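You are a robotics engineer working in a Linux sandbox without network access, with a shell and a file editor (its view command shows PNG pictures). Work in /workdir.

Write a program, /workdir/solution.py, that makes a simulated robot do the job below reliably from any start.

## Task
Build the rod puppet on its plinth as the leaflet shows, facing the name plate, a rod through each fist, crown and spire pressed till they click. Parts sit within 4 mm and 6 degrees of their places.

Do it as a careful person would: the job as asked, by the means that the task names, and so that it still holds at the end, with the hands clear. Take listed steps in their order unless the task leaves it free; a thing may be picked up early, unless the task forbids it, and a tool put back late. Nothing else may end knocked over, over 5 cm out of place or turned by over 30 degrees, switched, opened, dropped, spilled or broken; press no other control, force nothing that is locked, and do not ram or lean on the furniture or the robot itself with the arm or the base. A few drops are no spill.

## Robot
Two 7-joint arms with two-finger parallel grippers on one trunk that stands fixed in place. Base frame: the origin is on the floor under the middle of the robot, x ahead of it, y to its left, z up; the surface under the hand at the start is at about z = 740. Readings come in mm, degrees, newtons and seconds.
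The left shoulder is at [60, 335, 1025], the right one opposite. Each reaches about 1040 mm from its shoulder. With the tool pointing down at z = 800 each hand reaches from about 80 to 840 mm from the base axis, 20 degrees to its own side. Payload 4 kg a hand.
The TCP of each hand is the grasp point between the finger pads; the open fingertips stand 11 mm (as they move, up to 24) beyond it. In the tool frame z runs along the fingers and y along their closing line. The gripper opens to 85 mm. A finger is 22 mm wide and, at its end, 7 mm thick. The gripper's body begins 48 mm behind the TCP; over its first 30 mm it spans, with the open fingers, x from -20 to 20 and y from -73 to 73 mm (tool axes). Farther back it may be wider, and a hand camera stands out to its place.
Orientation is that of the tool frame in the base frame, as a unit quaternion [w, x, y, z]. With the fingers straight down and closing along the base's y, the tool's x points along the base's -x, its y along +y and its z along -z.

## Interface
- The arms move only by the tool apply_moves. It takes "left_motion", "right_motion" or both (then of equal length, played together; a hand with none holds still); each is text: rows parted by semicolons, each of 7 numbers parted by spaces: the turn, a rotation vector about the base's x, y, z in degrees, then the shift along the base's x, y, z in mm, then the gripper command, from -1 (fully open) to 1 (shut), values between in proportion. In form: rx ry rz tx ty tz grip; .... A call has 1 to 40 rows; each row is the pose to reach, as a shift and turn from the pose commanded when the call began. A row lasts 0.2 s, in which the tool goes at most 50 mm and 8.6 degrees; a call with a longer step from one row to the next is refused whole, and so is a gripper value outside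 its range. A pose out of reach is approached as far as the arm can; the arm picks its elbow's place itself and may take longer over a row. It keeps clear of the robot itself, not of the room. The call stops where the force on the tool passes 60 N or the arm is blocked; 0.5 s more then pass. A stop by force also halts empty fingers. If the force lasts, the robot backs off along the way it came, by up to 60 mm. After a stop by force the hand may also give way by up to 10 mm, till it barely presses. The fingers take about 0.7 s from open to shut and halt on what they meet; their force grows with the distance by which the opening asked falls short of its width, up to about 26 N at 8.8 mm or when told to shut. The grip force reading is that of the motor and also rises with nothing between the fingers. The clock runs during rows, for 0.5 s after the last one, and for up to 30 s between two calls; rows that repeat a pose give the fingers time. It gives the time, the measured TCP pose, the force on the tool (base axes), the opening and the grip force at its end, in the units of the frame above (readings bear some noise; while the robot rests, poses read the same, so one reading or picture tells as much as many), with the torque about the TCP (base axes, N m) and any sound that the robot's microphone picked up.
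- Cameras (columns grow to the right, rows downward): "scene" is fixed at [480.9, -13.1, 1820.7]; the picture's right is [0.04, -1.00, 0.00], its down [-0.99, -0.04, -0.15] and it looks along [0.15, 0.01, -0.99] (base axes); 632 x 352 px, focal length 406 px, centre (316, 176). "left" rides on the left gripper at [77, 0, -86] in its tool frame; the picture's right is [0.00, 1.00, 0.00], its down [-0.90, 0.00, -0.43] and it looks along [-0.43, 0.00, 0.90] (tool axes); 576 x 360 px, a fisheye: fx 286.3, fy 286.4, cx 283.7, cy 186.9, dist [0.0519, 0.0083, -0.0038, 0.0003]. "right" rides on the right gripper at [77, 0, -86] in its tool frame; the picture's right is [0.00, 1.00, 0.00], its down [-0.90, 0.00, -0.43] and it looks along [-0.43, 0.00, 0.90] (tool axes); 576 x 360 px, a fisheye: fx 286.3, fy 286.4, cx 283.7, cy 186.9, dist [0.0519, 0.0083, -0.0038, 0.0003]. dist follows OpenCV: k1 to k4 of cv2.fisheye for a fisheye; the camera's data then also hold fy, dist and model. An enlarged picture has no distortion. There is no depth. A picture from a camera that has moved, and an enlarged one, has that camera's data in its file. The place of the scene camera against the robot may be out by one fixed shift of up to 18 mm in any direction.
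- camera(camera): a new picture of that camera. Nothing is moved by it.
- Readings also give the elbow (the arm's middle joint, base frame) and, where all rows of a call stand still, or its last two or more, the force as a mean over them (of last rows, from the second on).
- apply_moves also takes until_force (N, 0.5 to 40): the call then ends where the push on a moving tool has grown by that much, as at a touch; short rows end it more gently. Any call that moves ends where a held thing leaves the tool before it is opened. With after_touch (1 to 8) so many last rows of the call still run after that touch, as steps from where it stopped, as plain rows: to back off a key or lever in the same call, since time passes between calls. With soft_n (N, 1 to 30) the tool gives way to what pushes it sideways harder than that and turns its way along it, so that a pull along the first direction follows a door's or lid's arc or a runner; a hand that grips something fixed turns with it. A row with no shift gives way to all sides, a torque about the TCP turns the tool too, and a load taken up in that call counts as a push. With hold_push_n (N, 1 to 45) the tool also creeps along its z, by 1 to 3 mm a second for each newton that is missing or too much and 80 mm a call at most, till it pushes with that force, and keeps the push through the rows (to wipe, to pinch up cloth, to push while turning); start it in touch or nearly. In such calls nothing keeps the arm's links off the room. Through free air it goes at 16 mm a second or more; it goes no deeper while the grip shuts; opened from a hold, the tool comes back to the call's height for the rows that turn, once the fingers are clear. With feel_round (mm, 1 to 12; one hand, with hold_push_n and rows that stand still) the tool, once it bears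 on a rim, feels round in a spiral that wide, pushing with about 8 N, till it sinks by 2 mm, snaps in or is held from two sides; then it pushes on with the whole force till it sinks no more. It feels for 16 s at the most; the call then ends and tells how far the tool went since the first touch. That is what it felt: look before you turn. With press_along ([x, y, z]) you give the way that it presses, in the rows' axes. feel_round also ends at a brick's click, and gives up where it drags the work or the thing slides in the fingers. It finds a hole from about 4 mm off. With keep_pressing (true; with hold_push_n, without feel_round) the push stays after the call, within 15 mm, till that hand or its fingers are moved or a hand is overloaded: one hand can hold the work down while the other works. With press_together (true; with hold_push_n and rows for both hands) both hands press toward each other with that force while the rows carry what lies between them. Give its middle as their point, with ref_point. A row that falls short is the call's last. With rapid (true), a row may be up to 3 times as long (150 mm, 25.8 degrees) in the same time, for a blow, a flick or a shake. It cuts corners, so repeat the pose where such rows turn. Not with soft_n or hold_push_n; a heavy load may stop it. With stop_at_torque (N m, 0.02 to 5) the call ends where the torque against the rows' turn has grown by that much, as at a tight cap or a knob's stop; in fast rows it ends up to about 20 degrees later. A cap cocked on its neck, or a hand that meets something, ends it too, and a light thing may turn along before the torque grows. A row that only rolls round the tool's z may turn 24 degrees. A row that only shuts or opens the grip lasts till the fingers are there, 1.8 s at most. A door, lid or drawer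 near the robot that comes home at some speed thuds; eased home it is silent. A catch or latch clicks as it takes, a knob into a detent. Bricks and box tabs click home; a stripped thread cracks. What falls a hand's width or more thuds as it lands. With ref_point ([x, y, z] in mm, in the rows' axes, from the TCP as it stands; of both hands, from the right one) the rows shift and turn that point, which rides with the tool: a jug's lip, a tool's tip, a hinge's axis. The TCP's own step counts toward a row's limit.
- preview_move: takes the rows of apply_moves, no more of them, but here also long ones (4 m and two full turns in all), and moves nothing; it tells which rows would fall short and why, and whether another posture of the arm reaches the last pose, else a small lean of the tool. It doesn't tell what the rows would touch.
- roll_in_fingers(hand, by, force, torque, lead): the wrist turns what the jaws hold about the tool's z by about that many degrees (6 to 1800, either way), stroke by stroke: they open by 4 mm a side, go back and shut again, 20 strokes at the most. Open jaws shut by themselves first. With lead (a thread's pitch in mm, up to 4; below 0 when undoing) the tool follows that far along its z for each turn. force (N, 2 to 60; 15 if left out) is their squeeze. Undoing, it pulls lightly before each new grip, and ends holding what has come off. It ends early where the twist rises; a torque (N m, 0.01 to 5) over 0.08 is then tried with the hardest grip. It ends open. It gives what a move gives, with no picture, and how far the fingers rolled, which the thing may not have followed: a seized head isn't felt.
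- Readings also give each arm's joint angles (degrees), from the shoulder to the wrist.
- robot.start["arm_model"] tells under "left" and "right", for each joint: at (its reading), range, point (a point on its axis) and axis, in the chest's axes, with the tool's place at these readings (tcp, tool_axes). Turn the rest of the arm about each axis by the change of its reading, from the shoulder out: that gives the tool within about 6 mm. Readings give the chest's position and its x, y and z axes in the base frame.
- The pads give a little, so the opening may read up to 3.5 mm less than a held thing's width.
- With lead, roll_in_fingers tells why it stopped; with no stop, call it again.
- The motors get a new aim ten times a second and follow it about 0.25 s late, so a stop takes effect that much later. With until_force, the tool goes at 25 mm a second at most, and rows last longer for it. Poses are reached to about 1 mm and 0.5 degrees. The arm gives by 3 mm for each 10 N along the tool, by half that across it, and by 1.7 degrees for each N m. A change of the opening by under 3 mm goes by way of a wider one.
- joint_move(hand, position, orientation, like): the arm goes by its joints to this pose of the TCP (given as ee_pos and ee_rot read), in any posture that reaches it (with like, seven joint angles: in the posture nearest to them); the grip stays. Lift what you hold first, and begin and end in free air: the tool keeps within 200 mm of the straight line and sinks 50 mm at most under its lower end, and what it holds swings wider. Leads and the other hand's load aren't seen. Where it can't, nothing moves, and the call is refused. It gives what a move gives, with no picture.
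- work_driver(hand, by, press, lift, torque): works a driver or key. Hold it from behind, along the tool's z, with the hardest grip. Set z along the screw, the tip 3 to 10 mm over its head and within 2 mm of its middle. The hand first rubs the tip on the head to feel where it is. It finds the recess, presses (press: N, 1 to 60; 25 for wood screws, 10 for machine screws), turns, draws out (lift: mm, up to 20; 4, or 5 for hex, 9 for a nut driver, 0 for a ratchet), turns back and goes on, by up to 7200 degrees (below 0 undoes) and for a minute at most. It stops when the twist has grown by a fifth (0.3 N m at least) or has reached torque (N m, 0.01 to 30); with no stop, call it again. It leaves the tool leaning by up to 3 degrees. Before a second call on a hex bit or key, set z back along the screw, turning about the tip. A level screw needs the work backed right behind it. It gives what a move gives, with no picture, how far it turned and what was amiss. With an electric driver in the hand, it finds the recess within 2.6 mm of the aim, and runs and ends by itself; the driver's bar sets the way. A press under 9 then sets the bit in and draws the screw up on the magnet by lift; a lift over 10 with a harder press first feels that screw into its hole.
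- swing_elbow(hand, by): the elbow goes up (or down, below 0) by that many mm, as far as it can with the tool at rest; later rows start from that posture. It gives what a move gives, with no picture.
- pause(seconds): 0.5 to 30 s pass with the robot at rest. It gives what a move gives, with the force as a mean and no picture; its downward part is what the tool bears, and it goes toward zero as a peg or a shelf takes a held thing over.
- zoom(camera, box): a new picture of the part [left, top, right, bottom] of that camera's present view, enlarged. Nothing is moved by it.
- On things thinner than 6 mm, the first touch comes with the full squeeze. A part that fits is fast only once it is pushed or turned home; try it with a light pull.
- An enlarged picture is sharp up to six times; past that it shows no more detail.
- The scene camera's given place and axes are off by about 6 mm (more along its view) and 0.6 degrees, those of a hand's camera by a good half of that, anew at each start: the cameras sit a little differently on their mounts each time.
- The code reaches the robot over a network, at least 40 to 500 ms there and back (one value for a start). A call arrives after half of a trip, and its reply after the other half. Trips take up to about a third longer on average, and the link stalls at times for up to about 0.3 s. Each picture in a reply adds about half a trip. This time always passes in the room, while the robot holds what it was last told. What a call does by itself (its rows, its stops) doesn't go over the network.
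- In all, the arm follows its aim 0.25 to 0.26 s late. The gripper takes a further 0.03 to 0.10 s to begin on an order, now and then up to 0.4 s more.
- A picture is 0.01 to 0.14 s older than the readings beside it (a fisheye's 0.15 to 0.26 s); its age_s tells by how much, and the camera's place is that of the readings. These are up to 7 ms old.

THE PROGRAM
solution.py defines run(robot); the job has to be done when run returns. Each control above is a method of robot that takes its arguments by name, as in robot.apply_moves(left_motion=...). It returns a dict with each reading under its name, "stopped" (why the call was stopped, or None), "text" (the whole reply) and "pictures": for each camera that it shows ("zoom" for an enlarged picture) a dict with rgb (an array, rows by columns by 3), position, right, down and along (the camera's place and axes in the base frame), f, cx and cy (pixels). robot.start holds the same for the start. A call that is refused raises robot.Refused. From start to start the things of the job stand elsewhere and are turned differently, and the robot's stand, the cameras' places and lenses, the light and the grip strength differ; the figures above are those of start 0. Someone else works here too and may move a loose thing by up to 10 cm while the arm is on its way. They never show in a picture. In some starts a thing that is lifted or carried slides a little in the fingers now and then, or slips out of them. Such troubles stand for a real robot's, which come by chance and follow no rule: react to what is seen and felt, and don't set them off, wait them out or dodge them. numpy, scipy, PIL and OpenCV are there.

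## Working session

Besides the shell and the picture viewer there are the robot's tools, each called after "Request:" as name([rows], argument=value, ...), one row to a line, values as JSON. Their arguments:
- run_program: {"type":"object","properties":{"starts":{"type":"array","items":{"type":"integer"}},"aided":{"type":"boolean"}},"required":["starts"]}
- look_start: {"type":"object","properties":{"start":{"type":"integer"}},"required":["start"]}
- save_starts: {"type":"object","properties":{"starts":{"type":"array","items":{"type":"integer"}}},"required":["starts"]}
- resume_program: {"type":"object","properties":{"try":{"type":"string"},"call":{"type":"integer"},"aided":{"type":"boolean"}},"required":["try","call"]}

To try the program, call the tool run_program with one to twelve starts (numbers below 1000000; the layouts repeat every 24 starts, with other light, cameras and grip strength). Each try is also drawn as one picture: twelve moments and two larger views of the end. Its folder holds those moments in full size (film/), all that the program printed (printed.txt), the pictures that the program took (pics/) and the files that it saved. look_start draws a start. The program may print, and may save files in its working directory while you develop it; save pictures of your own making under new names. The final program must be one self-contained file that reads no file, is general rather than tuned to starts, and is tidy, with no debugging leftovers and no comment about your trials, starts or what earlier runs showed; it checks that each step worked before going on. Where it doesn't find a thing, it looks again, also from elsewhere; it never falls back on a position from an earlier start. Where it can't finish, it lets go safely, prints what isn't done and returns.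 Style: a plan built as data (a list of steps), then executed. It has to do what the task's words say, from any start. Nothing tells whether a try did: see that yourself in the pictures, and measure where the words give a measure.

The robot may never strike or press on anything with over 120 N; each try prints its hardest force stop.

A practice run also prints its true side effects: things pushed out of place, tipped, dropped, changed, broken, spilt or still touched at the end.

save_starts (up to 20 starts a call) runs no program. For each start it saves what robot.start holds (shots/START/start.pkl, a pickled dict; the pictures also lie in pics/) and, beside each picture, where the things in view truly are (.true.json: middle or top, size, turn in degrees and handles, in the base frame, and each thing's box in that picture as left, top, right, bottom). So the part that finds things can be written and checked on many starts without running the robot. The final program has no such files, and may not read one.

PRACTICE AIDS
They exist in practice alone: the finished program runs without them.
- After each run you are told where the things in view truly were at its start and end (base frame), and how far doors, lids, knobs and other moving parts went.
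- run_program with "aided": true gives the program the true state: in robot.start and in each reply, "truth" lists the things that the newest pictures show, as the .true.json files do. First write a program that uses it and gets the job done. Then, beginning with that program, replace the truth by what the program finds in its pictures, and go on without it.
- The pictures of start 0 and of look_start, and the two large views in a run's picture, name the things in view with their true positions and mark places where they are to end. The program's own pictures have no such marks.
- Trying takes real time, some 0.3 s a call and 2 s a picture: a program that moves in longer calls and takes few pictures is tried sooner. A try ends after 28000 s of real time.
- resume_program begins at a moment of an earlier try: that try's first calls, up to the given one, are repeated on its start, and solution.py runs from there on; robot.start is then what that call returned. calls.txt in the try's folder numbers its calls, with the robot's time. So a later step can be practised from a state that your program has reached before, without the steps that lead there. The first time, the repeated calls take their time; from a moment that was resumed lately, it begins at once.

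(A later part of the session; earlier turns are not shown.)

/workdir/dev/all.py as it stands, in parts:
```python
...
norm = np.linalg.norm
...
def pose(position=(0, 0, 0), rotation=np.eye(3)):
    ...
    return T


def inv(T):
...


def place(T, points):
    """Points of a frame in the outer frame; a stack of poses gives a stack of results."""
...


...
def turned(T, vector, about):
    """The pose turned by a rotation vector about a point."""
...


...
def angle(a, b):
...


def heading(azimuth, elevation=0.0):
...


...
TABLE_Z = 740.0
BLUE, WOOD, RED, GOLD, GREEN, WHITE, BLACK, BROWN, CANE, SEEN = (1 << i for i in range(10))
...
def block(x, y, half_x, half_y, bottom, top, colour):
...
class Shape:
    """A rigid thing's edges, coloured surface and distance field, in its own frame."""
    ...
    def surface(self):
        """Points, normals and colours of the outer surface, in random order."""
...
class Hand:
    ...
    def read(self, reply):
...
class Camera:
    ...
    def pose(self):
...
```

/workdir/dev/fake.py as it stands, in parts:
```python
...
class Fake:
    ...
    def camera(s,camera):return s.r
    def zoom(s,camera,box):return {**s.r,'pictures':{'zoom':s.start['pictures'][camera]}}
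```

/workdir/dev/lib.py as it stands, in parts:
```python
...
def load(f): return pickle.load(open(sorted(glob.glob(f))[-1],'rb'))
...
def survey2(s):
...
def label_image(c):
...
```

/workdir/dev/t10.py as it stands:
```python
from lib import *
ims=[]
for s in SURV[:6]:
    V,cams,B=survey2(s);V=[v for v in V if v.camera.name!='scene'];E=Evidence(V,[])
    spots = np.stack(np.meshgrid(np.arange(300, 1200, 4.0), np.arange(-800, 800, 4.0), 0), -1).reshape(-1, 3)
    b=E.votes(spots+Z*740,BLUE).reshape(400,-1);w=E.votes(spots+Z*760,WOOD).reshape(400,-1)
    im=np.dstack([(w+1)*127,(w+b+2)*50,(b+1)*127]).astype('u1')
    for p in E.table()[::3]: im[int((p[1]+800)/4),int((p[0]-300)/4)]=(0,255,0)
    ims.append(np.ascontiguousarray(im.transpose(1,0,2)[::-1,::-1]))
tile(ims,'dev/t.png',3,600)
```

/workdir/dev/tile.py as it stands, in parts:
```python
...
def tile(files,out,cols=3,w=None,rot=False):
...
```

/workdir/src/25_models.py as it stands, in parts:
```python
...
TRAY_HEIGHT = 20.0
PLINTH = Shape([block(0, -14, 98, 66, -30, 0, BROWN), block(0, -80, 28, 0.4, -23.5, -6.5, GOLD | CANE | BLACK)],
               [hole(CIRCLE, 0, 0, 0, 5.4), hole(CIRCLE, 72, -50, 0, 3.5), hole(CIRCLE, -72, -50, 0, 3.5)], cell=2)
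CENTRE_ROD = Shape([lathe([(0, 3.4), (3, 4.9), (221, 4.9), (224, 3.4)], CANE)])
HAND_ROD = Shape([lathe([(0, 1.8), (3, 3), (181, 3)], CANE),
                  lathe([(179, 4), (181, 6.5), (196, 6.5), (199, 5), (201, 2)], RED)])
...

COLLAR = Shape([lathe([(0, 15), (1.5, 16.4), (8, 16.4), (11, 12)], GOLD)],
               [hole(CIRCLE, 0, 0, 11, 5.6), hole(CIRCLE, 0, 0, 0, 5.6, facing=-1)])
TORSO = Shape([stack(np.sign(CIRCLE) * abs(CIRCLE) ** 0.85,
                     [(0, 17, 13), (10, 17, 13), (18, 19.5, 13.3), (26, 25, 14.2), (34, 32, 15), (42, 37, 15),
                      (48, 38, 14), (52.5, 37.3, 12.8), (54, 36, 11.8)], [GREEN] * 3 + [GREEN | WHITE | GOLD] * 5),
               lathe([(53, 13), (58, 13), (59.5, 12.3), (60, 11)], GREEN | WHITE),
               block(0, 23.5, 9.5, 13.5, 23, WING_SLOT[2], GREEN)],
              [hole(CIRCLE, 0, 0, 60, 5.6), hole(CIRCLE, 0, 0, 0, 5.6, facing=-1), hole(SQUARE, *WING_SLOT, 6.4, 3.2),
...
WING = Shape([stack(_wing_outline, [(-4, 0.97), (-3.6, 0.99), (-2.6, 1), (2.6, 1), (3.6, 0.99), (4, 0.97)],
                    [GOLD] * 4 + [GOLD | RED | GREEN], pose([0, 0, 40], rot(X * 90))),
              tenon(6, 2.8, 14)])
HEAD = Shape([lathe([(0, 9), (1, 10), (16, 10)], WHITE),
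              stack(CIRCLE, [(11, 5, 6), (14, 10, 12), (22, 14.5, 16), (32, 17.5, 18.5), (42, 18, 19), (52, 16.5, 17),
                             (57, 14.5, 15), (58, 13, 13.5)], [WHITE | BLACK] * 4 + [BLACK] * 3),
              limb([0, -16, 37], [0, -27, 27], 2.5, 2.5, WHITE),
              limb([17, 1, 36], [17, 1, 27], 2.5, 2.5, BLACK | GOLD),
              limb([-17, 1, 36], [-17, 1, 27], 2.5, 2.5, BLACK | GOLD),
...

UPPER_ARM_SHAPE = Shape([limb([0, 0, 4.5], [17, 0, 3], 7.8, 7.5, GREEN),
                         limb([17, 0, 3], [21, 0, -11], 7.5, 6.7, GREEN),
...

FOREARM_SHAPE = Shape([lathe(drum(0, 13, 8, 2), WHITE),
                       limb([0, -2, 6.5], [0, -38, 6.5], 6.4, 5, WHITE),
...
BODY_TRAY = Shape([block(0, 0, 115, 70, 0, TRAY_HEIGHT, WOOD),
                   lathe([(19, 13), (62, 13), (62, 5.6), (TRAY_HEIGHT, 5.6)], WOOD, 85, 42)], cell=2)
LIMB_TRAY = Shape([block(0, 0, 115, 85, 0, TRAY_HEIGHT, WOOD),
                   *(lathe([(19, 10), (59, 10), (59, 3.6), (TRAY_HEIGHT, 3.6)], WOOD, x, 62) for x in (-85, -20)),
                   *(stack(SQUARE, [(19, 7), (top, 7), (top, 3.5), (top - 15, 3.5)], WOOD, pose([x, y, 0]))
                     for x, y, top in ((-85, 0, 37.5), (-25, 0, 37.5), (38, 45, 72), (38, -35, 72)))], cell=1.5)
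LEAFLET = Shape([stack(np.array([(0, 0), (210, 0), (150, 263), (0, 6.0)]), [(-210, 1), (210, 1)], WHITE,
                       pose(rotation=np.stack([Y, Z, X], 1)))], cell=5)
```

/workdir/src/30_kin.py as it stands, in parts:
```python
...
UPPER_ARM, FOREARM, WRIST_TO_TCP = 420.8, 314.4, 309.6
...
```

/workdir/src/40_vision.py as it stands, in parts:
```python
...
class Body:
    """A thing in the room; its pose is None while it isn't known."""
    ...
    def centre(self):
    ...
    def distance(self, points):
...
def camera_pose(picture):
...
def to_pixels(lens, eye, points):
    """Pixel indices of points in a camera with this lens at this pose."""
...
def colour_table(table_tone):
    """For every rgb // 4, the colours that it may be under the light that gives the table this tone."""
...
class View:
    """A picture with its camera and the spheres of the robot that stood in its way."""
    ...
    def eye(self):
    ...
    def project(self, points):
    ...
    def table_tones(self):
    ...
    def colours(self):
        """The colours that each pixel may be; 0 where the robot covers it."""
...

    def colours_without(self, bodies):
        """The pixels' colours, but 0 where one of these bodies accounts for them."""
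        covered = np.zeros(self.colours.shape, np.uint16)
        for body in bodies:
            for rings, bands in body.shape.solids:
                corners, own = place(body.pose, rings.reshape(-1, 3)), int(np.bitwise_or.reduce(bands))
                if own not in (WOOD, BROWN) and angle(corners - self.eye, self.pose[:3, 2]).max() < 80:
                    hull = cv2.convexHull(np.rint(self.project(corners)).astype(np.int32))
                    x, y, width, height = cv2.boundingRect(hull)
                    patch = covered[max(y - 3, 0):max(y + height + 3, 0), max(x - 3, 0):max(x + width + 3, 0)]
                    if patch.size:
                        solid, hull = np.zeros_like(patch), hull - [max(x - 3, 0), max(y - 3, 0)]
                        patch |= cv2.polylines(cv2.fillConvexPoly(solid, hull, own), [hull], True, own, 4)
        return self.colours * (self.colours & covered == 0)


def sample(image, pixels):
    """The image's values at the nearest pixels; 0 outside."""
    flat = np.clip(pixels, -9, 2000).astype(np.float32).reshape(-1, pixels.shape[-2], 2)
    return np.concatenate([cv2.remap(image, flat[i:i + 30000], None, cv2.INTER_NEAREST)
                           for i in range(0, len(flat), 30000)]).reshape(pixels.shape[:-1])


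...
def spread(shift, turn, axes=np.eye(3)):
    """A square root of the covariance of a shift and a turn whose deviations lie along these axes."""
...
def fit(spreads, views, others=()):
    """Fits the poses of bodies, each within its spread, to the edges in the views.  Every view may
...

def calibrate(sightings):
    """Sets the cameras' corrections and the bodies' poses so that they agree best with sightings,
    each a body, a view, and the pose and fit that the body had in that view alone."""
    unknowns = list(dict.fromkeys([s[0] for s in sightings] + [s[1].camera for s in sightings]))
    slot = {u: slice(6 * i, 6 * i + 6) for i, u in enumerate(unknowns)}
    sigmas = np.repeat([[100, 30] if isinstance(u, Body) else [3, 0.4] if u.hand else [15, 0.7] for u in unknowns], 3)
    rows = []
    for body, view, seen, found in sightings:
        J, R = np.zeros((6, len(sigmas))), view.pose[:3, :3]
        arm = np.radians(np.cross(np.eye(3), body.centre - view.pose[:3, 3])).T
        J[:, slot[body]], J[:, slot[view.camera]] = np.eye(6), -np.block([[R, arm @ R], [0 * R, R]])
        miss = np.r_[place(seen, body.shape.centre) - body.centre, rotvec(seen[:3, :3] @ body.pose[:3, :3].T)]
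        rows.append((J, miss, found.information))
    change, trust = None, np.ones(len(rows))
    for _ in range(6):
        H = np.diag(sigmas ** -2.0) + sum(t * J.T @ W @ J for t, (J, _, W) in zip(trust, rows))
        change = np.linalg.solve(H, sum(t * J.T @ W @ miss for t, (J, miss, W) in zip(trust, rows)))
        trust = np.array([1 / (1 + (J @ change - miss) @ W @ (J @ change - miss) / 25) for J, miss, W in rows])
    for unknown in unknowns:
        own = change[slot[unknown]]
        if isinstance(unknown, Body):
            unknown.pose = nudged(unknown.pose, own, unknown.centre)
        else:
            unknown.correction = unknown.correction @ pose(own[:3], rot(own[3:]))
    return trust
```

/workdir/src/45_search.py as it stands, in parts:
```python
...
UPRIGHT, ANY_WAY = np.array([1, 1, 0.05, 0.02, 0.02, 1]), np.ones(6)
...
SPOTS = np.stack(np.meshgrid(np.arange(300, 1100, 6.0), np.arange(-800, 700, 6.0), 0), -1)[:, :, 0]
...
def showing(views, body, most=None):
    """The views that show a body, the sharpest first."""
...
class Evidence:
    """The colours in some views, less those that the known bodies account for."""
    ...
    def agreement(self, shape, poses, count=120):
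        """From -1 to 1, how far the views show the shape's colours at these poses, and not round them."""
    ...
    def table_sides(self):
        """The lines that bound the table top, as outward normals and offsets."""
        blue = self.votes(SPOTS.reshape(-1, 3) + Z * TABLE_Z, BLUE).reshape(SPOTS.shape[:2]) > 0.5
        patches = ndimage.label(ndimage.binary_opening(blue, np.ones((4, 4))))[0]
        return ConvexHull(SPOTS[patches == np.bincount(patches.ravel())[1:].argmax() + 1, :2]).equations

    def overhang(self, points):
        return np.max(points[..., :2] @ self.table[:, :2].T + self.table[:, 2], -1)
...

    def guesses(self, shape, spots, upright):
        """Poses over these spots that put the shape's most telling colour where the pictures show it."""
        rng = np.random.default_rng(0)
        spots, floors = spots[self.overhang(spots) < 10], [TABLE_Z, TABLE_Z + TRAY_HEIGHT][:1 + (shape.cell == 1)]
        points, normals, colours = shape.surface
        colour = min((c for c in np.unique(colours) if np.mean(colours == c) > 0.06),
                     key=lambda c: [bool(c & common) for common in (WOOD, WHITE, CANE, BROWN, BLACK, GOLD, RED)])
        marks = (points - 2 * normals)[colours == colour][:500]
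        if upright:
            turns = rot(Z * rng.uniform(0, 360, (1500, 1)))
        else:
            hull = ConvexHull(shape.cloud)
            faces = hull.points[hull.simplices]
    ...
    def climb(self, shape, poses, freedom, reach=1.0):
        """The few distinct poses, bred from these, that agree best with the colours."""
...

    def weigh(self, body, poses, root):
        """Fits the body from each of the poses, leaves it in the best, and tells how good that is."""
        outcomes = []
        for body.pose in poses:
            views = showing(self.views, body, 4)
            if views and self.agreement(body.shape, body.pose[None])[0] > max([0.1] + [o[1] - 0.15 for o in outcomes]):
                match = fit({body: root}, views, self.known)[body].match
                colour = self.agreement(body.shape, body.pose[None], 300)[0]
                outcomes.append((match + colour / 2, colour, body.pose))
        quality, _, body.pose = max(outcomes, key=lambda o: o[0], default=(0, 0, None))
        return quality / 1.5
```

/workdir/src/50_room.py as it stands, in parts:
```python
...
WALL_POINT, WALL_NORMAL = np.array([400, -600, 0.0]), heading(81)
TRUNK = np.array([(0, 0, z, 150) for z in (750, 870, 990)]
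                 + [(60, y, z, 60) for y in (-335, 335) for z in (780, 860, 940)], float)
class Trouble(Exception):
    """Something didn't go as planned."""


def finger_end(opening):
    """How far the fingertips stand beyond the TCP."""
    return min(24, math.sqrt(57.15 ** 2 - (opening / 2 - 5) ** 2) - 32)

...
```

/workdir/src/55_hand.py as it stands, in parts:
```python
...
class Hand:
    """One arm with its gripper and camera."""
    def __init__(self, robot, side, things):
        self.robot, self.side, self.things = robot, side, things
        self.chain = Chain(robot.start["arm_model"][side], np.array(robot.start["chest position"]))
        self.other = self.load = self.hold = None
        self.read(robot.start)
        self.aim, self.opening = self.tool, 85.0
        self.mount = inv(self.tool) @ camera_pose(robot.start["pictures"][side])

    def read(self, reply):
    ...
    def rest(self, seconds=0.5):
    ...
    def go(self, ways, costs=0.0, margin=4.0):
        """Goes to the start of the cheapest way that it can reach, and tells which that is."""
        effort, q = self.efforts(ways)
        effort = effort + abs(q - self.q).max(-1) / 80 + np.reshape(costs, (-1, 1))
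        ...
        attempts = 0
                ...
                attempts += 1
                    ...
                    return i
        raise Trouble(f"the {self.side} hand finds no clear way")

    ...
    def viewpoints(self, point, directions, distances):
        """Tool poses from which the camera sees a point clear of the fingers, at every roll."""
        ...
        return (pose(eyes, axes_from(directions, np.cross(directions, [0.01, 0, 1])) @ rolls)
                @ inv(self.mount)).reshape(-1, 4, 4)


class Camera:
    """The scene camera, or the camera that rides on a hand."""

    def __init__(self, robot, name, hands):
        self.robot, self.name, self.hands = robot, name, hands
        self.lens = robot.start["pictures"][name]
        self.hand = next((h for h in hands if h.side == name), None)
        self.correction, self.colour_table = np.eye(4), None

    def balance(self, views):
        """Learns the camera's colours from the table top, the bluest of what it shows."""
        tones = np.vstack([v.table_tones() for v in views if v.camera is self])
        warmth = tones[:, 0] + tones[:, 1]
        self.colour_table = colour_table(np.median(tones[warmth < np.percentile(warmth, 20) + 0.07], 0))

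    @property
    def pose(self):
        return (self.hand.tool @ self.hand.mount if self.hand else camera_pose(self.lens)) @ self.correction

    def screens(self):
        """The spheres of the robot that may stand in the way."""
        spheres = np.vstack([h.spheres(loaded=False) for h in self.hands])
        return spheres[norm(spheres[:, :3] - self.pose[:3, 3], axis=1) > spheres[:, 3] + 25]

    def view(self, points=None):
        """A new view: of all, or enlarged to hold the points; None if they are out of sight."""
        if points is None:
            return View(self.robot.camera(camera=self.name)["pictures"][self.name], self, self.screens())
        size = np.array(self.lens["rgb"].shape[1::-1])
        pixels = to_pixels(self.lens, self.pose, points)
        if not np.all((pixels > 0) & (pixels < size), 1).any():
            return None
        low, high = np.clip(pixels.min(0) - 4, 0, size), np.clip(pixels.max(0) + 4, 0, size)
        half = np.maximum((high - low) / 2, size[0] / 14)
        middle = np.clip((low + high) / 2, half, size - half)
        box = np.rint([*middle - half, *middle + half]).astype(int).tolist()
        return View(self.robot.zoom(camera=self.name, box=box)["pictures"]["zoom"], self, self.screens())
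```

```bash
cd /workdir && python3 - <<'EOF'
p='src/40_vision.py';s=open(p).read()
a=s.index('    def colours_without');b=s.index('def sample(')
s=s[:a]+'''    def colours_without(self, bodies):
        """The pixels' colours, but 0 where one of these bodies accounts for them.  Wood only loses
        its colour, as other things may lie on it."""
        covered = np.zeros(self.colours.shape, np.uint16)
        for body in bodies:
            for rings, bands in body.shape.solids:
                corners, own = place(body.pose, rings.reshape(-1, 3)), int(np.bitwise_or.reduce(bands))
                if angle(corners - self.eye, self.pose[:3, 2]).max() < 80:
                    hull = cv2.convexHull(np.rint(self.project(corners)).astype(np.int32))
                    x, y, width, height = cv2.boundingRect(hull)
                    patch = covered[max(y - 3, 0):max(y + height + 3, 0), max(x - 3, 0):max(x + width + 3, 0)]
                    if patch.size:
                        solid, hull = np.zeros_like(patch), hull - [max(x - 3, 0), max(y - 3, 0)]
                        patch |= cv2.polylines(cv2.fillConvexPoly(solid, hull, own), [hull], True, own, 4)
        wooden = covered & (WOOD | BROWN)
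        return (self.colours & ~wooden) * (self.colours & (covered ^ wooden) == 0)


'''+s[b:]
open(p,'w').write(s)
EOF
(python3 dev/t9.py 19 12 > /tmp/a.txt 2>&1 &  python3 dev/t9.py 17 15 > /tmp/b.txt 2>&1; wait); cat /tmp/a.txt /tmp/b.txt | cut -c1-100
```

```text
19
  puppet plinth     q=0.90 [0.89 0.82 0.75] d=0.9 tilt=0/0 yaw=-0 [0.  0.5 1.2 1.1]
  leaflet           q=0.79 [0.81 0.77 0.8 ]  [0.  1.2 1.4 1.6]
  limb tray         q=0.65 [0.68 0.53 0.46]  [0.  2.2 1.4 1.5]
  body tray         q=0.68 [0.44 0.36 0.29]  [0.1 0.9 1.4 1.2]
   trays [array([1.8, 0.2]), array([1.5, 0.4])]
  gilt back wing    q=0.60 [0.16] d=1.5 tilt=0/0 yaw=-0 [0.1 0.  1.1 0.7]
  painted torso     q=0.74 [0.62] d=2.2 tilt=0/0 yaw=1 [0.1 0.  1.4 0.8]
  white-faced head  q=0.58 [0.25] d=2.0 tilt=0/0 yaw=-0 [0.2 0.  0.6 0.4]
  centre rod        q=0.65 [0.19] d=2.0 tilt=0/0 [0.2 0.  0.8 0.7]
  hand rod          q=0.74 [0.29] d=1.5 tilt=0/0 [0.2 0.  0.8 0.5]
  hand rod          q=0.73 [0.3] d=1.5 tilt=0/0 [0.2 0.  0.1 0.6]
  forearm           q=0.80 [0.76] d=2.0 tilt=0/3 yaw=-0 [0.3 0.  0.9 0.8]
  forearm           q=0.80 [0.74] d=2.2 tilt=1/3 yaw=-0 [0.4 0.  0.1 0.6]
  carved skirt      q=0.90 [0.89 0.6  0.59] d=1.5 tilt=0/0 [0.4 1.2 0.9 0.5]
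  carved belt       q=0.75 [0.71 0.54 0.56] d=1.7 tilt=0/0 [0.3 0.4 1.  1.9]
  gilt crown        q=0.72 [0.51 0.2  0.18] d=1.4 tilt=0/0 [0.4 0.5 1.1 0.7]
  gilt collar       q=0.80 [0.62 0.48 0.41] d=2.0 tilt=0/0 [0.5 0.5 0.8 1.2]
  crown spire       q=0.81 [0.89 0.44 0.32] d=1.3 tilt=0/0 [0.5 0.4 0.9 0.4]
  upper arm         q=0.70 [0.56 0.49 0.38] d=2.3 tilt=87/90 yaw=0 [0.3 0.7 1.2 0.9]
  upper arm         q=0.63 [0.33 0.17 0.13] d=1.8 tilt=93/90 yaw=1 [0.4 0.5 1.  1. ]
12
  puppet plinth     q=0.86 [0.91 0.81 0.76] d=0.7 tilt=1/0 yaw=-0 [0.  0.1 0.5 1.3]
  leaflet           q=0.79 [0.79 0.8  0.65]  [0.  0.2 0.5 1.5]
  limb tray         q=0.66 [0.69 0.59 0.42]  [0.  0.2 0.6 1.5]
  body tray         q=0.48 [0.41 0.41 0.44]  [0.1 0.2 0.5 1.3]
   trays [array([ 15.6, 179.8]), array([1.9, 0.5])]
  gilt back wing    q=0.00 [-0.95]  [0.1 0.  0.1 0. ]
  painted torso     q=0.00 [-0.85]  [0.1 0.  0.1 0. ]
  white-faced head  q=0.00 [-0.88]  [0.1 0.  0.1 0. ]
  centre rod        q=0.00 [-0.76]  [0.1 0.  0.1 0. ]
  hand rod          q=0.72 [0.19] d=2.7 tilt=0/0 [0.1 0.  0.1 0.7]
  hand rod          q=0.68 [0.2] d=1.5 tilt=0/0 [0.1 0.  0.1 0.7]
  forearm           q=0.83 [0.68] d=2.4 tilt=0/3 yaw=-0 [0.1 0.  0.1 0.7]
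  forearm           q=0.81 [0.66] d=2.7 tilt=0/3 yaw=-1 [0.1 0.  0.1 0.6]
  carved skirt      q=0.92 [0.91 0.57 0.53] d=1.7 tilt=0/0 [0.2 0.3 0.4 0.8]
  carved belt       q=0.66 [0.65 0.57 0.49] d=1.7 tilt=0/0 [0.2 0.2 0.6 1.5]
  gilt crown        q=0.67 [0.41 0.13 0.04] d=1.7 tilt=0/0 [0.2 0.3 0.5 0.5]
  gilt collar       q=0.75 [0.54 0.37 0.45] d=1.0 tilt=0/0 [0.2 0.3 0.6 1.5]
  crown spire       q=0.85 [0.92 0.53 0.38] d=1.5 tilt=0/0 [0.2 0.3 0.4 0.6]
  upper arm         q=0.36 [0.24 0.2  0.27] d=638.2 tilt=131/3 yaw=-11 [0.3 0.4 0.9 2. ]
  upper arm         q=0.75 [0.61 0.39 0.31] d=1.2 tilt=129/125 yaw=-1 [0.4 0.5 1.  0.7]
17
  puppet plinth     q=0.94 [0.9  0.88 0.82] d=2.1 tilt=0/0 yaw=0 [0.  0.4 1.1 0.5]
  leaflet           q=0.53 [0.86 0.87 0.85]  [0.  0.5 1.3 1.6]
  limb tray         q=0.64 [0.53 0.52 0.48]  [0.  3.3 1.3 1.4]
  body tray         q=0.62 [0.33 0.32 0.38]  [0.1 0.9 1.  1. ]
   trays [array([3. , 0.5]), array([2.1, 0.3])]
  gilt back wing    q=0.57 [0.16] d=3.4 tilt=1/0 yaw=-0 [0.1 0.  1.1 0.7]
  painted torso     q=0.69 [0.65] d=4.4 tilt=0/0 yaw=-1 [0.1 0.  1.3 0.8]
  white-faced head  q=0.56 [0.29] d=4.5 tilt=0/0 yaw=-5 [0.2 0.  1.1 0.7]
  centre rod        q=0.00 [0.08]  [0.2 0.  0.5 0. ]
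  hand rod          q=0.00 [-0.25]  [0.1 0.  0.7 0. ]
  hand rod          q=0.00 [0.02]  [0.2 0.  0.1 0. ]
  forearm           q=0.74 [0.61] d=2.9 tilt=0/3 yaw=-1 [0.2 0.  0.7 0.7]
  forearm           q=0.00 [-0.5]  [0.2 0.  0.1 0. ]
  carved skirt      q=0.83 [0.78 0.58 0.5 ] d=2.6 tilt=0/0 [0.2 1.9 1.2 1.5]
  carved belt       q=0.71 [0.67 0.56 0.53] d=3.6 tilt=0/0 [0.3 0.5 1.  1.9]
  gilt crown        q=0.56 [0.4  0.24 0.18] d=0.8 tilt=1/0 [0.3 0.5 1.1 0.7]
  gilt collar       q=0.73 [0.7 0.6 0.5] d=2.8 tilt=1/0 [0.3 0.4 1.  1. ]
  crown spire       q=0.76 [0.89 0.46 0.45] d=2.3 tilt=0/0 [0.3 0.4 1.  0.6]
  upper arm         q=0.60 [0.4  0.35 0.32] d=1.4 tilt=91/90 yaw=-1 [0.3 0.7 1.1 1.7]
  upper arm         q=0.17 [0.34 0.26 0.31] d=486.0 tilt=154/90 yaw=-96 [0.3 0.4 0.8 1.7]
15
  puppet plinth     q=0.87 [0.88 0.85 0.75] d=0.7 tilt=0/0 yaw=0 [0.  0.1 0.6 1.2]
  leaflet           q=0.81 [0.81 0.72 0.76]  [0.  0.1 0.5 1.6]
  limb tray         q=0.25 [0.47 0.35 0.25]  [0.  0.1 0.6 0.7]
  body tray         q=0.73 [0.46 0.36 0.37]  [0.  0.1 0.6 0.7]
   trays [array([2.2, 0.4]), array([543.6, 168. ])]
  gilt back wing    q=0.57 [0.16] d=1.4 tilt=0/0 yaw=-1 [0.1 0.  0.1 0.7]
  painted torso     q=0.73 [0.55] d=1.8 tilt=0/0 yaw=-0 [0.1 0.  0.1 0.6]
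  white-faced head  q=0.66 [0.37] d=1.5 tilt=0/0 yaw=-1 [0.1 0.  0.1 0.6]
  centre rod        q=0.69 [0.27] d=1.8 tilt=0/0 [0.2 0.  0.1 0.7]
  hand rod          q=0.00 [-0.71]  [0.2 0.  0.1 0. ]
  hand rod          q=0.00 [-0.78]  [0.2 0.  0.1 0. ]
  forearm           q=0.00 [-0.93]  [0.2 0.  0.1 0. ]
  forearm           q=0.00 [-0.79]  [0.2 0.  0.1 0. ]
  carved skirt      q=0.87 [0.89 0.68 0.53] d=1.3 tilt=0/0 [0.1 0.2 0.5 0.7]
  carved belt       q=0.70 [0.69 0.52 0.49] d=2.3 tilt=0/0 [0.2 0.2 0.5 1.9]
  gilt crown        q=0.00 [-0.06 -0.06 -0.1 ]  [0.2 0.2 0.4 0.1]
  gilt collar       q=0.84 [0.72 0.61 0.5 ] d=1.5 tilt=0/0 [0.2 0.3 0.4 2.1]
  crown spire       q=0.00 [-0.02 -0.02 -0.04]  [0.2 0.2 0.7 0. ]
  upper arm         q=0.15 [0.12 0.12 0.13] d=504.0 tilt=141/90 yaw=-79 [0.2 0.3 1.  1.6]
  upper arm         q=0.15 [0.12 0.12 0.13] d=504.0 tilt=141/90 yaw=-79 [0.1 0.3 0.9 2. ]
```

```bash
cd /workdir && sed -i 's/for s in SURV\[:6\]/for s in (15,17,12)/; s/    for p in E.table()\[::3\]: /    E.table=E.table_sides();S=SPOTS.reshape(-1,3)\n    for p in S[E.overhang(S)<0][::7]: /' dev/t10.py && cat >> dev/t10.py <<'EOF'
for s in (15,17,12):
    V,cams,B=survey2(s);v=[v for v in V if v.camera.name=='right' and v.tag=='full1'][0];ims.append(np.ascontiguousarray(v.rgb[::-1,::-1]))
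for s in (15,17,12):
    V,cams,B=survey2(s);v=[v for v in V if v.camera.name=='right' and v.tag=='full1'][0];ims.append(np.ascontiguousarray(label_image(v.colours)[::-1,::-1]))
tile(ims,'dev/t.png',3,576)
EOF
python3 dev/t10.py
```

```text
(no output)
```

View /workdir/dev/t.png

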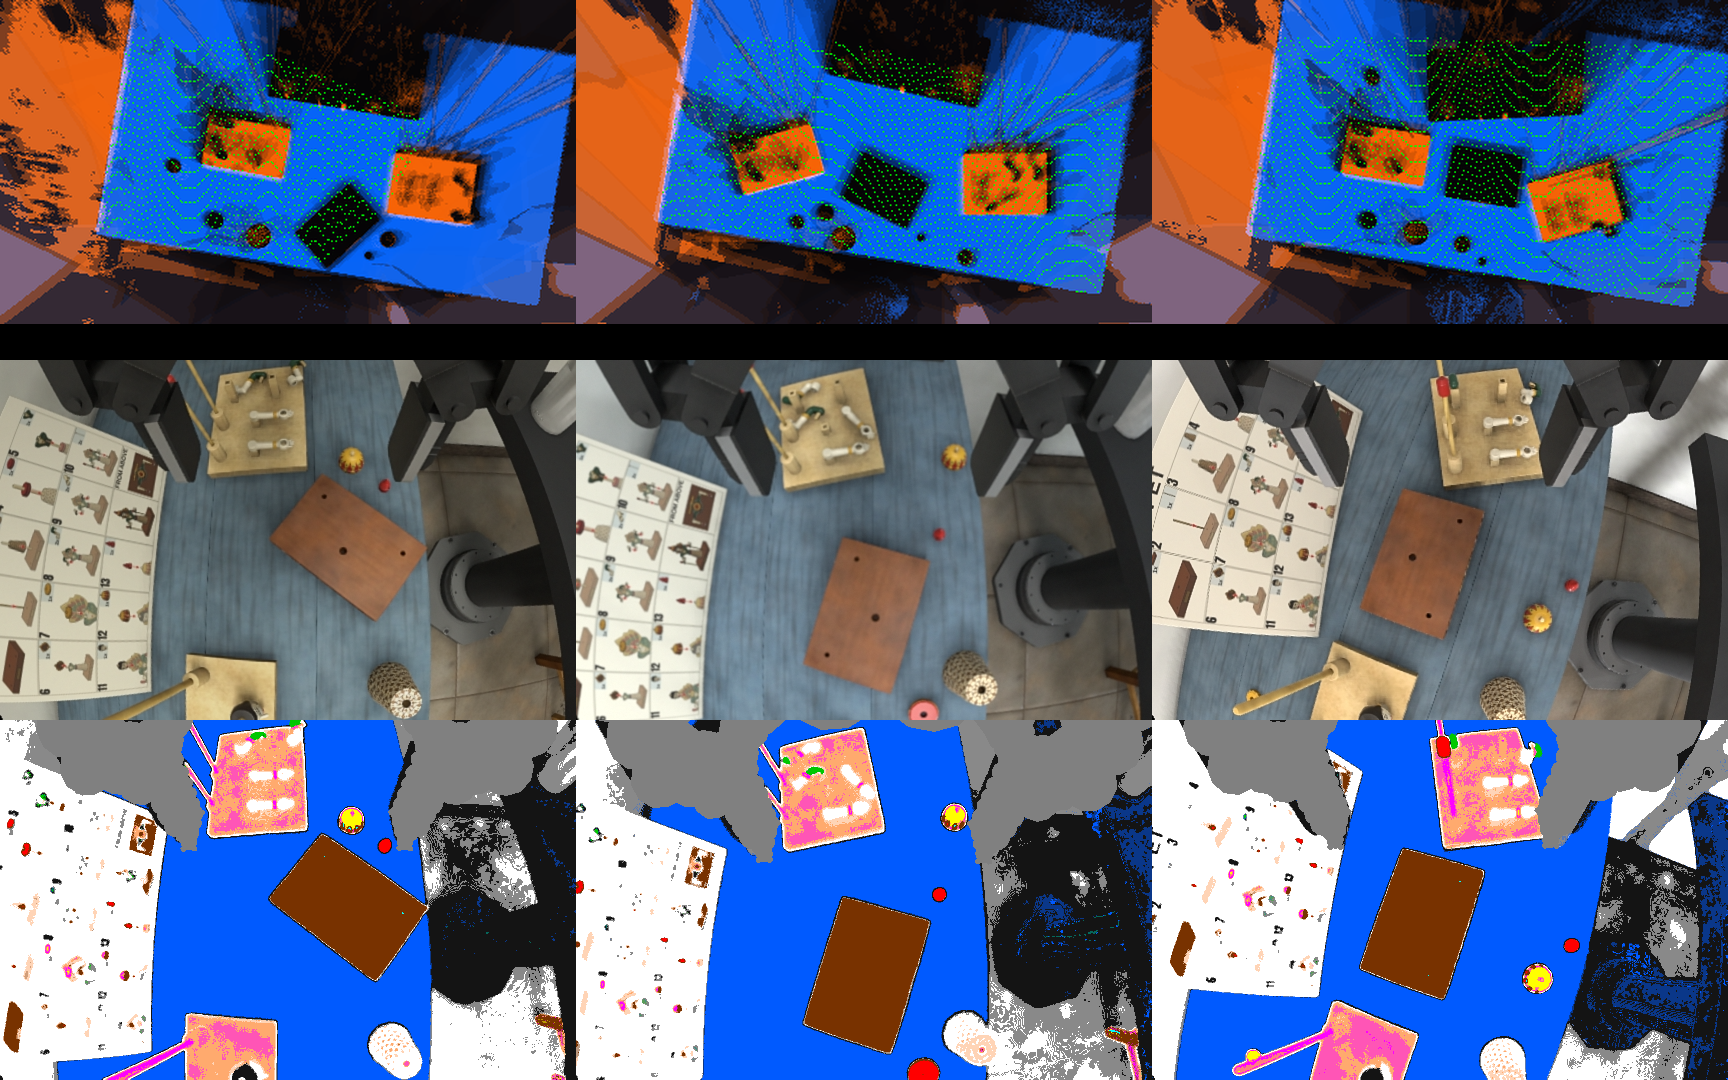

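```bash
cd /workdir && cat dev/t4.py; cat dev/t6.py; tail -12 runs/011_start19/log.txt | cut -c1-220; python3 - <<'EOF'
import pickle
d=pickle.load(open('/workdir/shots/0/start.pkl','rb'));print(list(d.keys()));print(d['text'][:300])
EOF
```

```text
# calibrates the survey data with the truth's help and stores bodies' poses
from lib import *
out={}
for s in SURV:
    V,cams=survey(s);T=true_list(V);B=[true_body(x) for x in T if x['tilt']<5]
    P=next(b for b in B if 'plinth' in b.name)
    for it in range(3):
        sight=[]
        for v in V:
            v.pose=v.given@v.camera.correction
            if not v.tag.startswith(('mid','tile1','full')): continue
            b=Body('p',PLINTH,P.pose);o=[x for x in B if x is not P]
            if it==0 and v.camera.name=='scene':
                for k in range(2): fit({b:spread([9,9,7],[.7,.7,.7])},[v],o)
            k=[4,1.5,1][it];f=fit({b:spread([k]*3,[k/4]*3)},[v],o)[b]
            sight.append((P,v,b.pose,f))
        tr=calibrate(sight)
    for v in V: v.pose=v.given@v.camera.correction
    Z_=[v for v in V if not v.tag.startswith('full')];d=[]
    for b in B:
        c=b.centre;f=fit({b:spread([1,1,.7],[.5,.5,1.5])},Z_,B)[b];d.append((b.centre-c,f.match))
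    print(s,tr.round(1),np.array([x[0] for x in d]).mean(0),np.array([x[0] for x in d]).std(0),np.array([x[1] for x in d]),flush=True)
    out[s]=dict(cams={n:c.correction for n,c in cams.items()},bodies=[(b.name,b.pose) for b in B])
pickle.dump(out,open('dev/survey_poses.pkl','wb'))
from lib import *
rows=[];rng=np.random.default_rng(0)
for s in SURV:
    V,cams,B=survey2(s);B+=true_trays(true_list(V))
    G=np.c_[rng.uniform([520,-520],[880,450],(500,2)),np.full(500,740.)]
    for v in V:
        if v.tag.startswith('full'): continue
        eye=v.pose[:3,3];img=cv2.GaussianBlur(v.rgb,(0,0),.8)
        def add(P,cls,name,N):
            u=v.project(P);ok=v.holds(u,2)&((P-eye)@v.pose[:3,2]>0);P,u,N=P[ok],u[ok],N[ok];cls=np.broadcast_to(cls,ok.shape)[ok]
            if not len(P): return
            ok=~hidden(P+N*3.5,eye,B,v.screens*[1,1,1,1.3]);u=np.rint(u[ok]).astype(int)
            for c,k,n in zip(img[u[:,1],u[:,0]],cls[ok],N[ok]): rows.append((s,v.camera.name,v.tag,name,k,*c,n[2]))
        add(G,BLUE,'table',np.tile(Z,(500,1)))
        for b in B:
            P,N,C=(x[:250] for x in b.shape.surface);P=place(b.pose,P);N=N@b.pose[:3,:3].T;f=np.sum(N*unit(eye-P),1)>.55
            add(P[f],C[f],b.name,N[f])
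pickle.dump(rows,open('dev/colour_rows.pkl','wb'));print(len(rows))
['stopped', 'text', 'time_s', 'left_ee_pos', 'left_ee_rot', 'left_force', 'left_wrist_torque', 'left_width', 'left_grip_force', 'left_joint angles', 'left_elbow', 'right_ee_pos', 'right_ee_rot', 'right_force', 'right_wrist_torque', 'right_width', 'right_grip_force', 'right_joint angles', 'right_elbow', 'chest position', 'chest axes', 'pictures', 'arm_model']
time_s: 0.0
left_ee_pos: [517.4, 165.8, 1011.2]
left_ee_rot: [0.0, 0.0, 1.0, 0.0]
left_force: [0.0, -0.3, -0.5]
left_wrist_torque: [0.02, 0.01, 0.03]
left_width: 85.0
left_grip_force: 0.0
left_joint angles: [-5.1, 31.7, -42.1, 78.5, 21.1, 77.8, 142.9]
left_elbow: [276.0, 358.6, 1386.0]
right_ee_pos:tail: cannot open 'runs/011_start19/log.txt' for reading: No such file or directory
```

```bash
cd /workdir && sed -i 's/\bUPPER_ARM\b/UPPER_LINK/g; s/\bFOREARM\b/LOWER_LINK/g' src/30_kin.py && sed -i 's/UPPER_ARM_SHAPE/UPPER_ARM/g; s/FOREARM_SHAPE/FOREARM/g' src/*.py dev/lib.py && python3 - <<'EOF'
p='src/25_models.py';s=open(p).read()
s=s.replace('(1.5, 16.4), (8, 16.4), (11, 12)','(1.5, 17), (8, 17), (11, 12)')
s+='''
# The places for the parts on their trays.
HOMES = {CENTRE_ROD: (BODY_TRAY, [(85, 42, 20)]), TORSO: (BODY_TRAY, [(-61, -37, 20)]),
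         WING: (BODY_TRAY, [(-65, 42, 20)]), HEAD: (BODY_TRAY, [(44, -38, 20)]),
         HAND_ROD: (LIMB_TRAY, [(-85, 62, 20), (-20, 62, 20)]),
         FOREARM: (LIMB_TRAY, [(-85, 0, 37.5), (-25, 0, 37.5)]),
         UPPER_ARM: (LIMB_TRAY, [(38, 45, 72), (38, -35, 72)])}
'''
open(p,'w').write(s)
p='src/45_search.py';s=open(p).read()
s=s.replace('''        patches = ndimage.label(ndimage.binary_opening(blue, np.ones((4, 4))))[0]
        return ConvexHull(SPOTS[patches == np.bincount(patches.ravel())[1:].argmax() + 1, :2]).equations
''','''        patches = ndimage.label(ndimage.binary_opening(blue, np.ones((4, 4))))[0]
        sizes = np.bincount(patches.ravel(), blue.ravel() & (patches.ravel() > 0))
        return ConvexHull(SPOTS[sizes[patches] > 0.15 * sizes.max(), :2]).equations
''')
s=s.replace('''    def guesses(self, shape, spots, upright):
        """Poses over these spots that put the shape's most telling colour where the pictures show it."""
        rng = np.random.default_rng(0)
        spots, floors = spots[self.overhang(spots) < 10], [TABLE_Z, TABLE_Z + TRAY_HEIGHT][:1 + (shape.cell == 1)]
''','''    def guesses(self, shape, upright):
        """Poses on the table that put the shape's most telling colour where the pictures show it."""
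        rng = np.random.default_rng(0)
        spots, floors = SPOTS[self.overhang(SPOTS) < 10], [TABLE_Z] + [TABLE_Z + TRAY_HEIGHT] * (shape.cell == 1)
''')
a=s.index('    def weigh(')
s=s[:a]+'''    def weigh(self, body, poses, root):
        """Fits a copy of the body from each of the poses; gives the best one's quality and pose."""
        trial, outcomes = Body(body.name, body.shape), [(0, -0.25, None)]
        for trial.pose in poses:
            views = showing(self.views, trial, 5)
            if views and self.agreement(body.shape, trial.pose[None])[0] > max(o[1] for o in outcomes) - 0.15:
                match = fit({trial: root}, views, self.known)[trial].match
                colour = self.agreement(body.shape, trial.pose[None], 300)[0]
                outcomes.append(((match + colour / 2) / 1.5, colour, trial.pose))
        return max(outcomes, key=lambda o: o[0])[::2]
'''
open(p,'w').write(s)
EOF
cat > src/60_scene.py <<'EOF'

# ------------------------------------------------------------------------------------------- scene

WORK_AREA = np.array([660, -70, 760.0])
UNSEEN = Shape([block(750, -50, 330, 560, TABLE_Z, 990, WOOD), block(1000, -100, 150, 330, TABLE_Z, 1130, WOOD)], cell=15)
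FOUND = 0.5


def box_round(point, half, height=40):
    return point + np.array(list(itertools.product((-half, half), (-half, half), (-height / 2, height / 2))))


def overlaps(shape, T, bodies):
    points = place(T, shape.surface[0][:100])
    return any(np.mean(body.distance(points) < 2) > 0.4 for body in bodies)


class Scene:
    """Both hands, and all that their cameras have shown of the things on the table."""

    def __init__(self, robot, parts):
        self.parts = parts
        self.plinth, self.leaflet = Body("plinth", PLINTH), Body("leaflet", LEAFLET)
        self.trays = [Body("limb tray", LIMB_TRAY), Body("body tray", BODY_TRAY)]
        self.unseen = Body("what hasn't been seen", UNSEEN, np.eye(4))
        self.things = [self.plinth, self.leaflet, *self.trays, *parts]
        self.built, self.table, self.surveys = [], None, 0
        self.hands = [Hand(robot, side, self.things + [self.unseen]) for side in ("left", "right")]
        self.hands[0].other, self.hands[1].other = self.hands[::-1]

    @property
    def known(self):
        return [b for b in self.things if b.pose is not None]

    def look(self, spreads, points=None):
        """Fits bodies to new pictures from both hands, enlarged to hold them or these points."""
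        if points is None:
            points = np.vstack([place(b.pose, b.shape.cloud) + margin for b in spreads for margin in (-6, 6)])
        self.hands[0].rest()
        views = [view for hand in self.hands if (view := hand.camera.view(points))]
        fits = fit(spreads, views, self.known)
        for hand in self.hands:
            if hand.load in spreads:
                hand.hold = inv(hand.tool) @ hand.load.pose
        return fits

    def _visit(self, hand, point, azimuth, elevation, *boxes):
        """A whole view and enlarged ones from about this direction; none if it is out of reach."""
        azimuth, elevation = azimuth * hand.chain.outward + 17 * math.sin(2 * self.surveys), elevation + self.surveys
        turns = np.array([0, -10, 10, -25, 25])
        poses = hand.viewpoints(point, heading(azimuth + turns, elevation), [440, 480])
        try:
            hand.go(poses[:, None], np.repeat(abs(turns) / 25, len(poses) // len(turns)), margin=10)
        except NoWay:
            return []
        hand.rest()
        return [view for box in (None, *boxes) if (view := hand.camera.view(box))]

    def survey(self):
        """Looks at the whole table, from other places each time, and finds every loose thing anew."""
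        middle, views = box_round(WORK_AREA, 170), []
        sides = {hand: WORK_AREA + 300 * hand.chain.outward * Y for hand in self.hands}
        for hand in self.hands:
            views += self._visit(hand, sides[hand], -12, -52)
        for hand in self.hands:
            views += self._visit(hand, WORK_AREA, -60, -55, middle)
            views += self._visit(hand, WORK_AREA, 0, -84, middle, box_round(sides[hand], 170))
            views += self._visit(hand, WORK_AREA, 5, -48, middle)
            views += self._visit(hand, sides[hand], -12, -52, box_round(sides[hand], 190))
        self.surveys += 1
        if self.table is None:
            for hand in self.hands:
                hand.camera.balance(views)
            self.table = Evidence(views, []).table_sides()
        loose = [part for part in self.parts if part not in self.built and all(part is not h.load for h in self.hands)]
        seen_before = [(b.shape, b.pose) for b in self.known]
        seats = {part: inv(self.plinth.pose) @ part.pose for part in self.built}
        for body in (self.plinth, self.leaflet, *self.trays, *loose, *seats):
            body.pose = None
        self._find([self.plinth], views, seen_before)
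        if self.plinth.pose is None:
            raise Trouble("the plinth wasn't found")
        for part, seat in seats.items():
            part.pose = self.plinth.pose @ seat
        self._calibrate(views)
        self._find([self.leaflet, *self.trays], views, seen_before)
        for tray in self.trays:
            if tray.pose is not None and any(HOMES.get(part.shape, [None])[0] is tray.shape for part in loose):
                hand = max(self.hands, key=lambda h: h.chain.outward * tray.centre[1])
                for azimuth, elevation in ((0, -80), (30, -55), (-45, -55)):
                    views += self._visit(hand, tray.centre, azimuth, elevation, box_round(tray.centre, 150))[1:]
        homes = [(shape, tray.pose @ pose(home)) for shape, (holder, places) in HOMES.items() for home in places
                 for tray in self.trays if tray.shape is holder and tray.pose is not None]
        self._find(loose, views, seen_before + homes)
        if all(b.pose is not None for b in (self.leaflet, *self.trays)):
            self.unseen.pose = None

    def _find(self, bodies, views, expected):
        """Finds bodies: first where they are expected, then standing anywhere, then lying anyhow."""
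        for stage in ("expected", "standing", "lying"):
            asked = [b for b in bodies if b.pose is None and (stage != "lying" or b in self.parts)]
            while asked:
                evidence, bids = Evidence(views, self.known, self.table), []
                for body in {b.shape: b for b in asked[::-1]}.values():
                    hints = [T for shape, T in expected if shape is body.shape and not overlaps(shape, T, self.known)]
                    bids.append((*self._bid(evidence, body, hints if stage == "expected" else None, stage == "lying"), body))
                taken = []
                for quality, T, body in sorted(bids, key=lambda bid: -bid[0]):
                    if quality > FOUND and not overlaps(body.shape, T, self.known):
                        body.pose = T
                        taken.append(body)
                asked = [b for b in asked if b.pose is None and taken
                         and (stage == "lying" or any(b is o and q > FOUND or b.shape is o.shape and o in taken
                                                      for q, _, o in bids))]

    def _bid(self, evidence, body, hints, lying):
        """The quality and pose of the best place for a body in the pictures."""
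        shape, k = body.shape, body.shape.cell
        root = spread([2, 2, 2], [5, 5, 5]) if lying else spread([2 * k, 2 * k, 1], [0.3, 0.3, 2])
        if hints is not None:
            return evidence.weigh(body, hints, root)
        poses = evidence.guesses(shape, not lying)
        if not len(poses):
            return 0, None
        poses = evidence.climb(shape, poses, ANY_WAY if lying else UPRIGHT)
        if body is self.plinth or body in self.trays:
            poses = np.concatenate([poses[:2], turned(poses[:1], Z * 180, place(poses[0], shape.centre))])
        quality, T = evidence.weigh(body, poses, root)
        if body in self.trays and T is not None:
            T = max((T, turned(T, Z * 180, T[:3, 3])), key=lambda T: sum(
                evidence.agreement(part, T @ pose(places)).sum() for part, (tray, places) in HOMES.items() if tray is shape))
            quality, T = evidence.weigh(body, [T], root)
        return quality, T

    def _calibrate(self, views):
        """Corrects the cameras' places so that all views agree on the plinth."""
        others = [b for b in self.known if b is not self.plinth]
        for doubt in (4, 1.5, 1):
            sightings = []
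            for view in showing(views, self.plinth):
                alone = Body("plinth", PLINTH, self.plinth.pose)
                found = fit({alone: spread([doubt] * 3, [doubt / 4] * 3)}, [view], others)[alone]
                sightings.append((self.plinth, view, alone.pose, found))
            calibrate(sightings)
            for view in views:
                view.pose = view.given @ view.camera.correction
EOF
python3 - <<'EOF'
p='/workdir/src/55_hand.py';s=open(p).read()
s=s.replace('''        self.mount = inv(self.tool) @ camera_pose(robot.start["pictures"][side])
''','''        self.camera = Camera(self)
''')
s=s.replace('''@ inv(self.mount)).reshape''','''@ inv(self.camera.mount)).reshape''')
s=s.replace('raise Trouble(f"the {self.side} hand finds no clear way")','raise NoWay(f"the {self.side} hand finds no clear way")')
a=s.index('class Camera:')
s=s[:a]+'''class Camera:
    """The camera that rides on a hand."""

    def __init__(self, hand):
        self.hand, self.lens = hand, hand.robot.start["pictures"][hand.side]
        self.mount = inv(hand.tool) @ camera_pose(self.lens)
        self.correction, self.colour_table = np.eye(4), None

    def balance(self, views):
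        """Learns the camera's colours from the table top, the bluest of what it shows."""
        tones = np.vstack([v.table_tones() for v in views if v.camera is self])
        warmth = tones[:, 0] + tones[:, 1]
        self.colour_table = colour_table(np.median(tones[warmth < np.percentile(warmth, 20) + 0.07], 0))

    @property
    def pose(self):
        return self.hand.tool @ self.mount @ self.correction

    def screens(self):
        """The spheres of the robot that may stand in the way."""
        spheres = np.vstack([h.spheres(loaded=False) for h in (self.hand, self.hand.other)])
        return spheres[norm(spheres[:, :3] - self.pose[:3, 3], axis=1) > spheres[:, 3] + 25]

    def view(self, points=None):
        """A new view: of all, or enlarged to hold the points; None if they are out of sight."""
        robot, side = self.hand.robot, self.hand.side
        if points is None:
            return View(robot.camera(camera=side)["pictures"][side], self, self.screens())
        size = np.array(self.lens["rgb"].shape[1::-1])
        pixels = to_pixels(self.lens, self.pose, points)
        if not np.all((pixels > 0) & (pixels < size), 1).any():
            return None
        low, high = np.clip(pixels.min(0) - 4, 0, size), np.clip(pixels.max(0) + 4, 0, size)
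        half = np.maximum((high - low) / 2, size[0] / 14)
        middle = np.clip((low + high) / 2, half, size - half)
        box = np.rint([*middle - half, *middle + half]).astype(int).tolist()
        return View(robot.zoom(camera=side, box=box)["pictures"]["zoom"], self, self.screens())
'''
open(p,'w').write(s)
p='/workdir/src/50_room.py';s=open(p).read()
s=s.replace('''    """Something didn't go as planned."""
''','''    """Something didn't go as planned."""


class NoWay(Trouble):
    """A hand can't get to where it should."""
''')
s=s.replace('''TRUNK = np.array([(0, 0, z, 150) for z in (750, 870, 990)]''','''TRUNK = np.array([(0, 0, z, 150) for z in (750, 870, 990)] + [(-60, 0, z, 110) for z in (1110, 1230, 1350)]''')
open(p,'w').write(s)
p='/workdir/src/40_vision.py';s=open(p).read()
s=s.replace('''[[100, 30] if isinstance(u, Body) else [3, 0.4] if u.hand else [15, 0.7] for u in unknowns]''','''[[100, 30] if isinstance(u, Body) else [3, 0.4] for u in unknowns]''')
s=s.replace("\n\n\n\ndef calibrate","\n\n\ndef calibrate")
open(p,'w').write(s)
EOF
```

```text
(no output)
```

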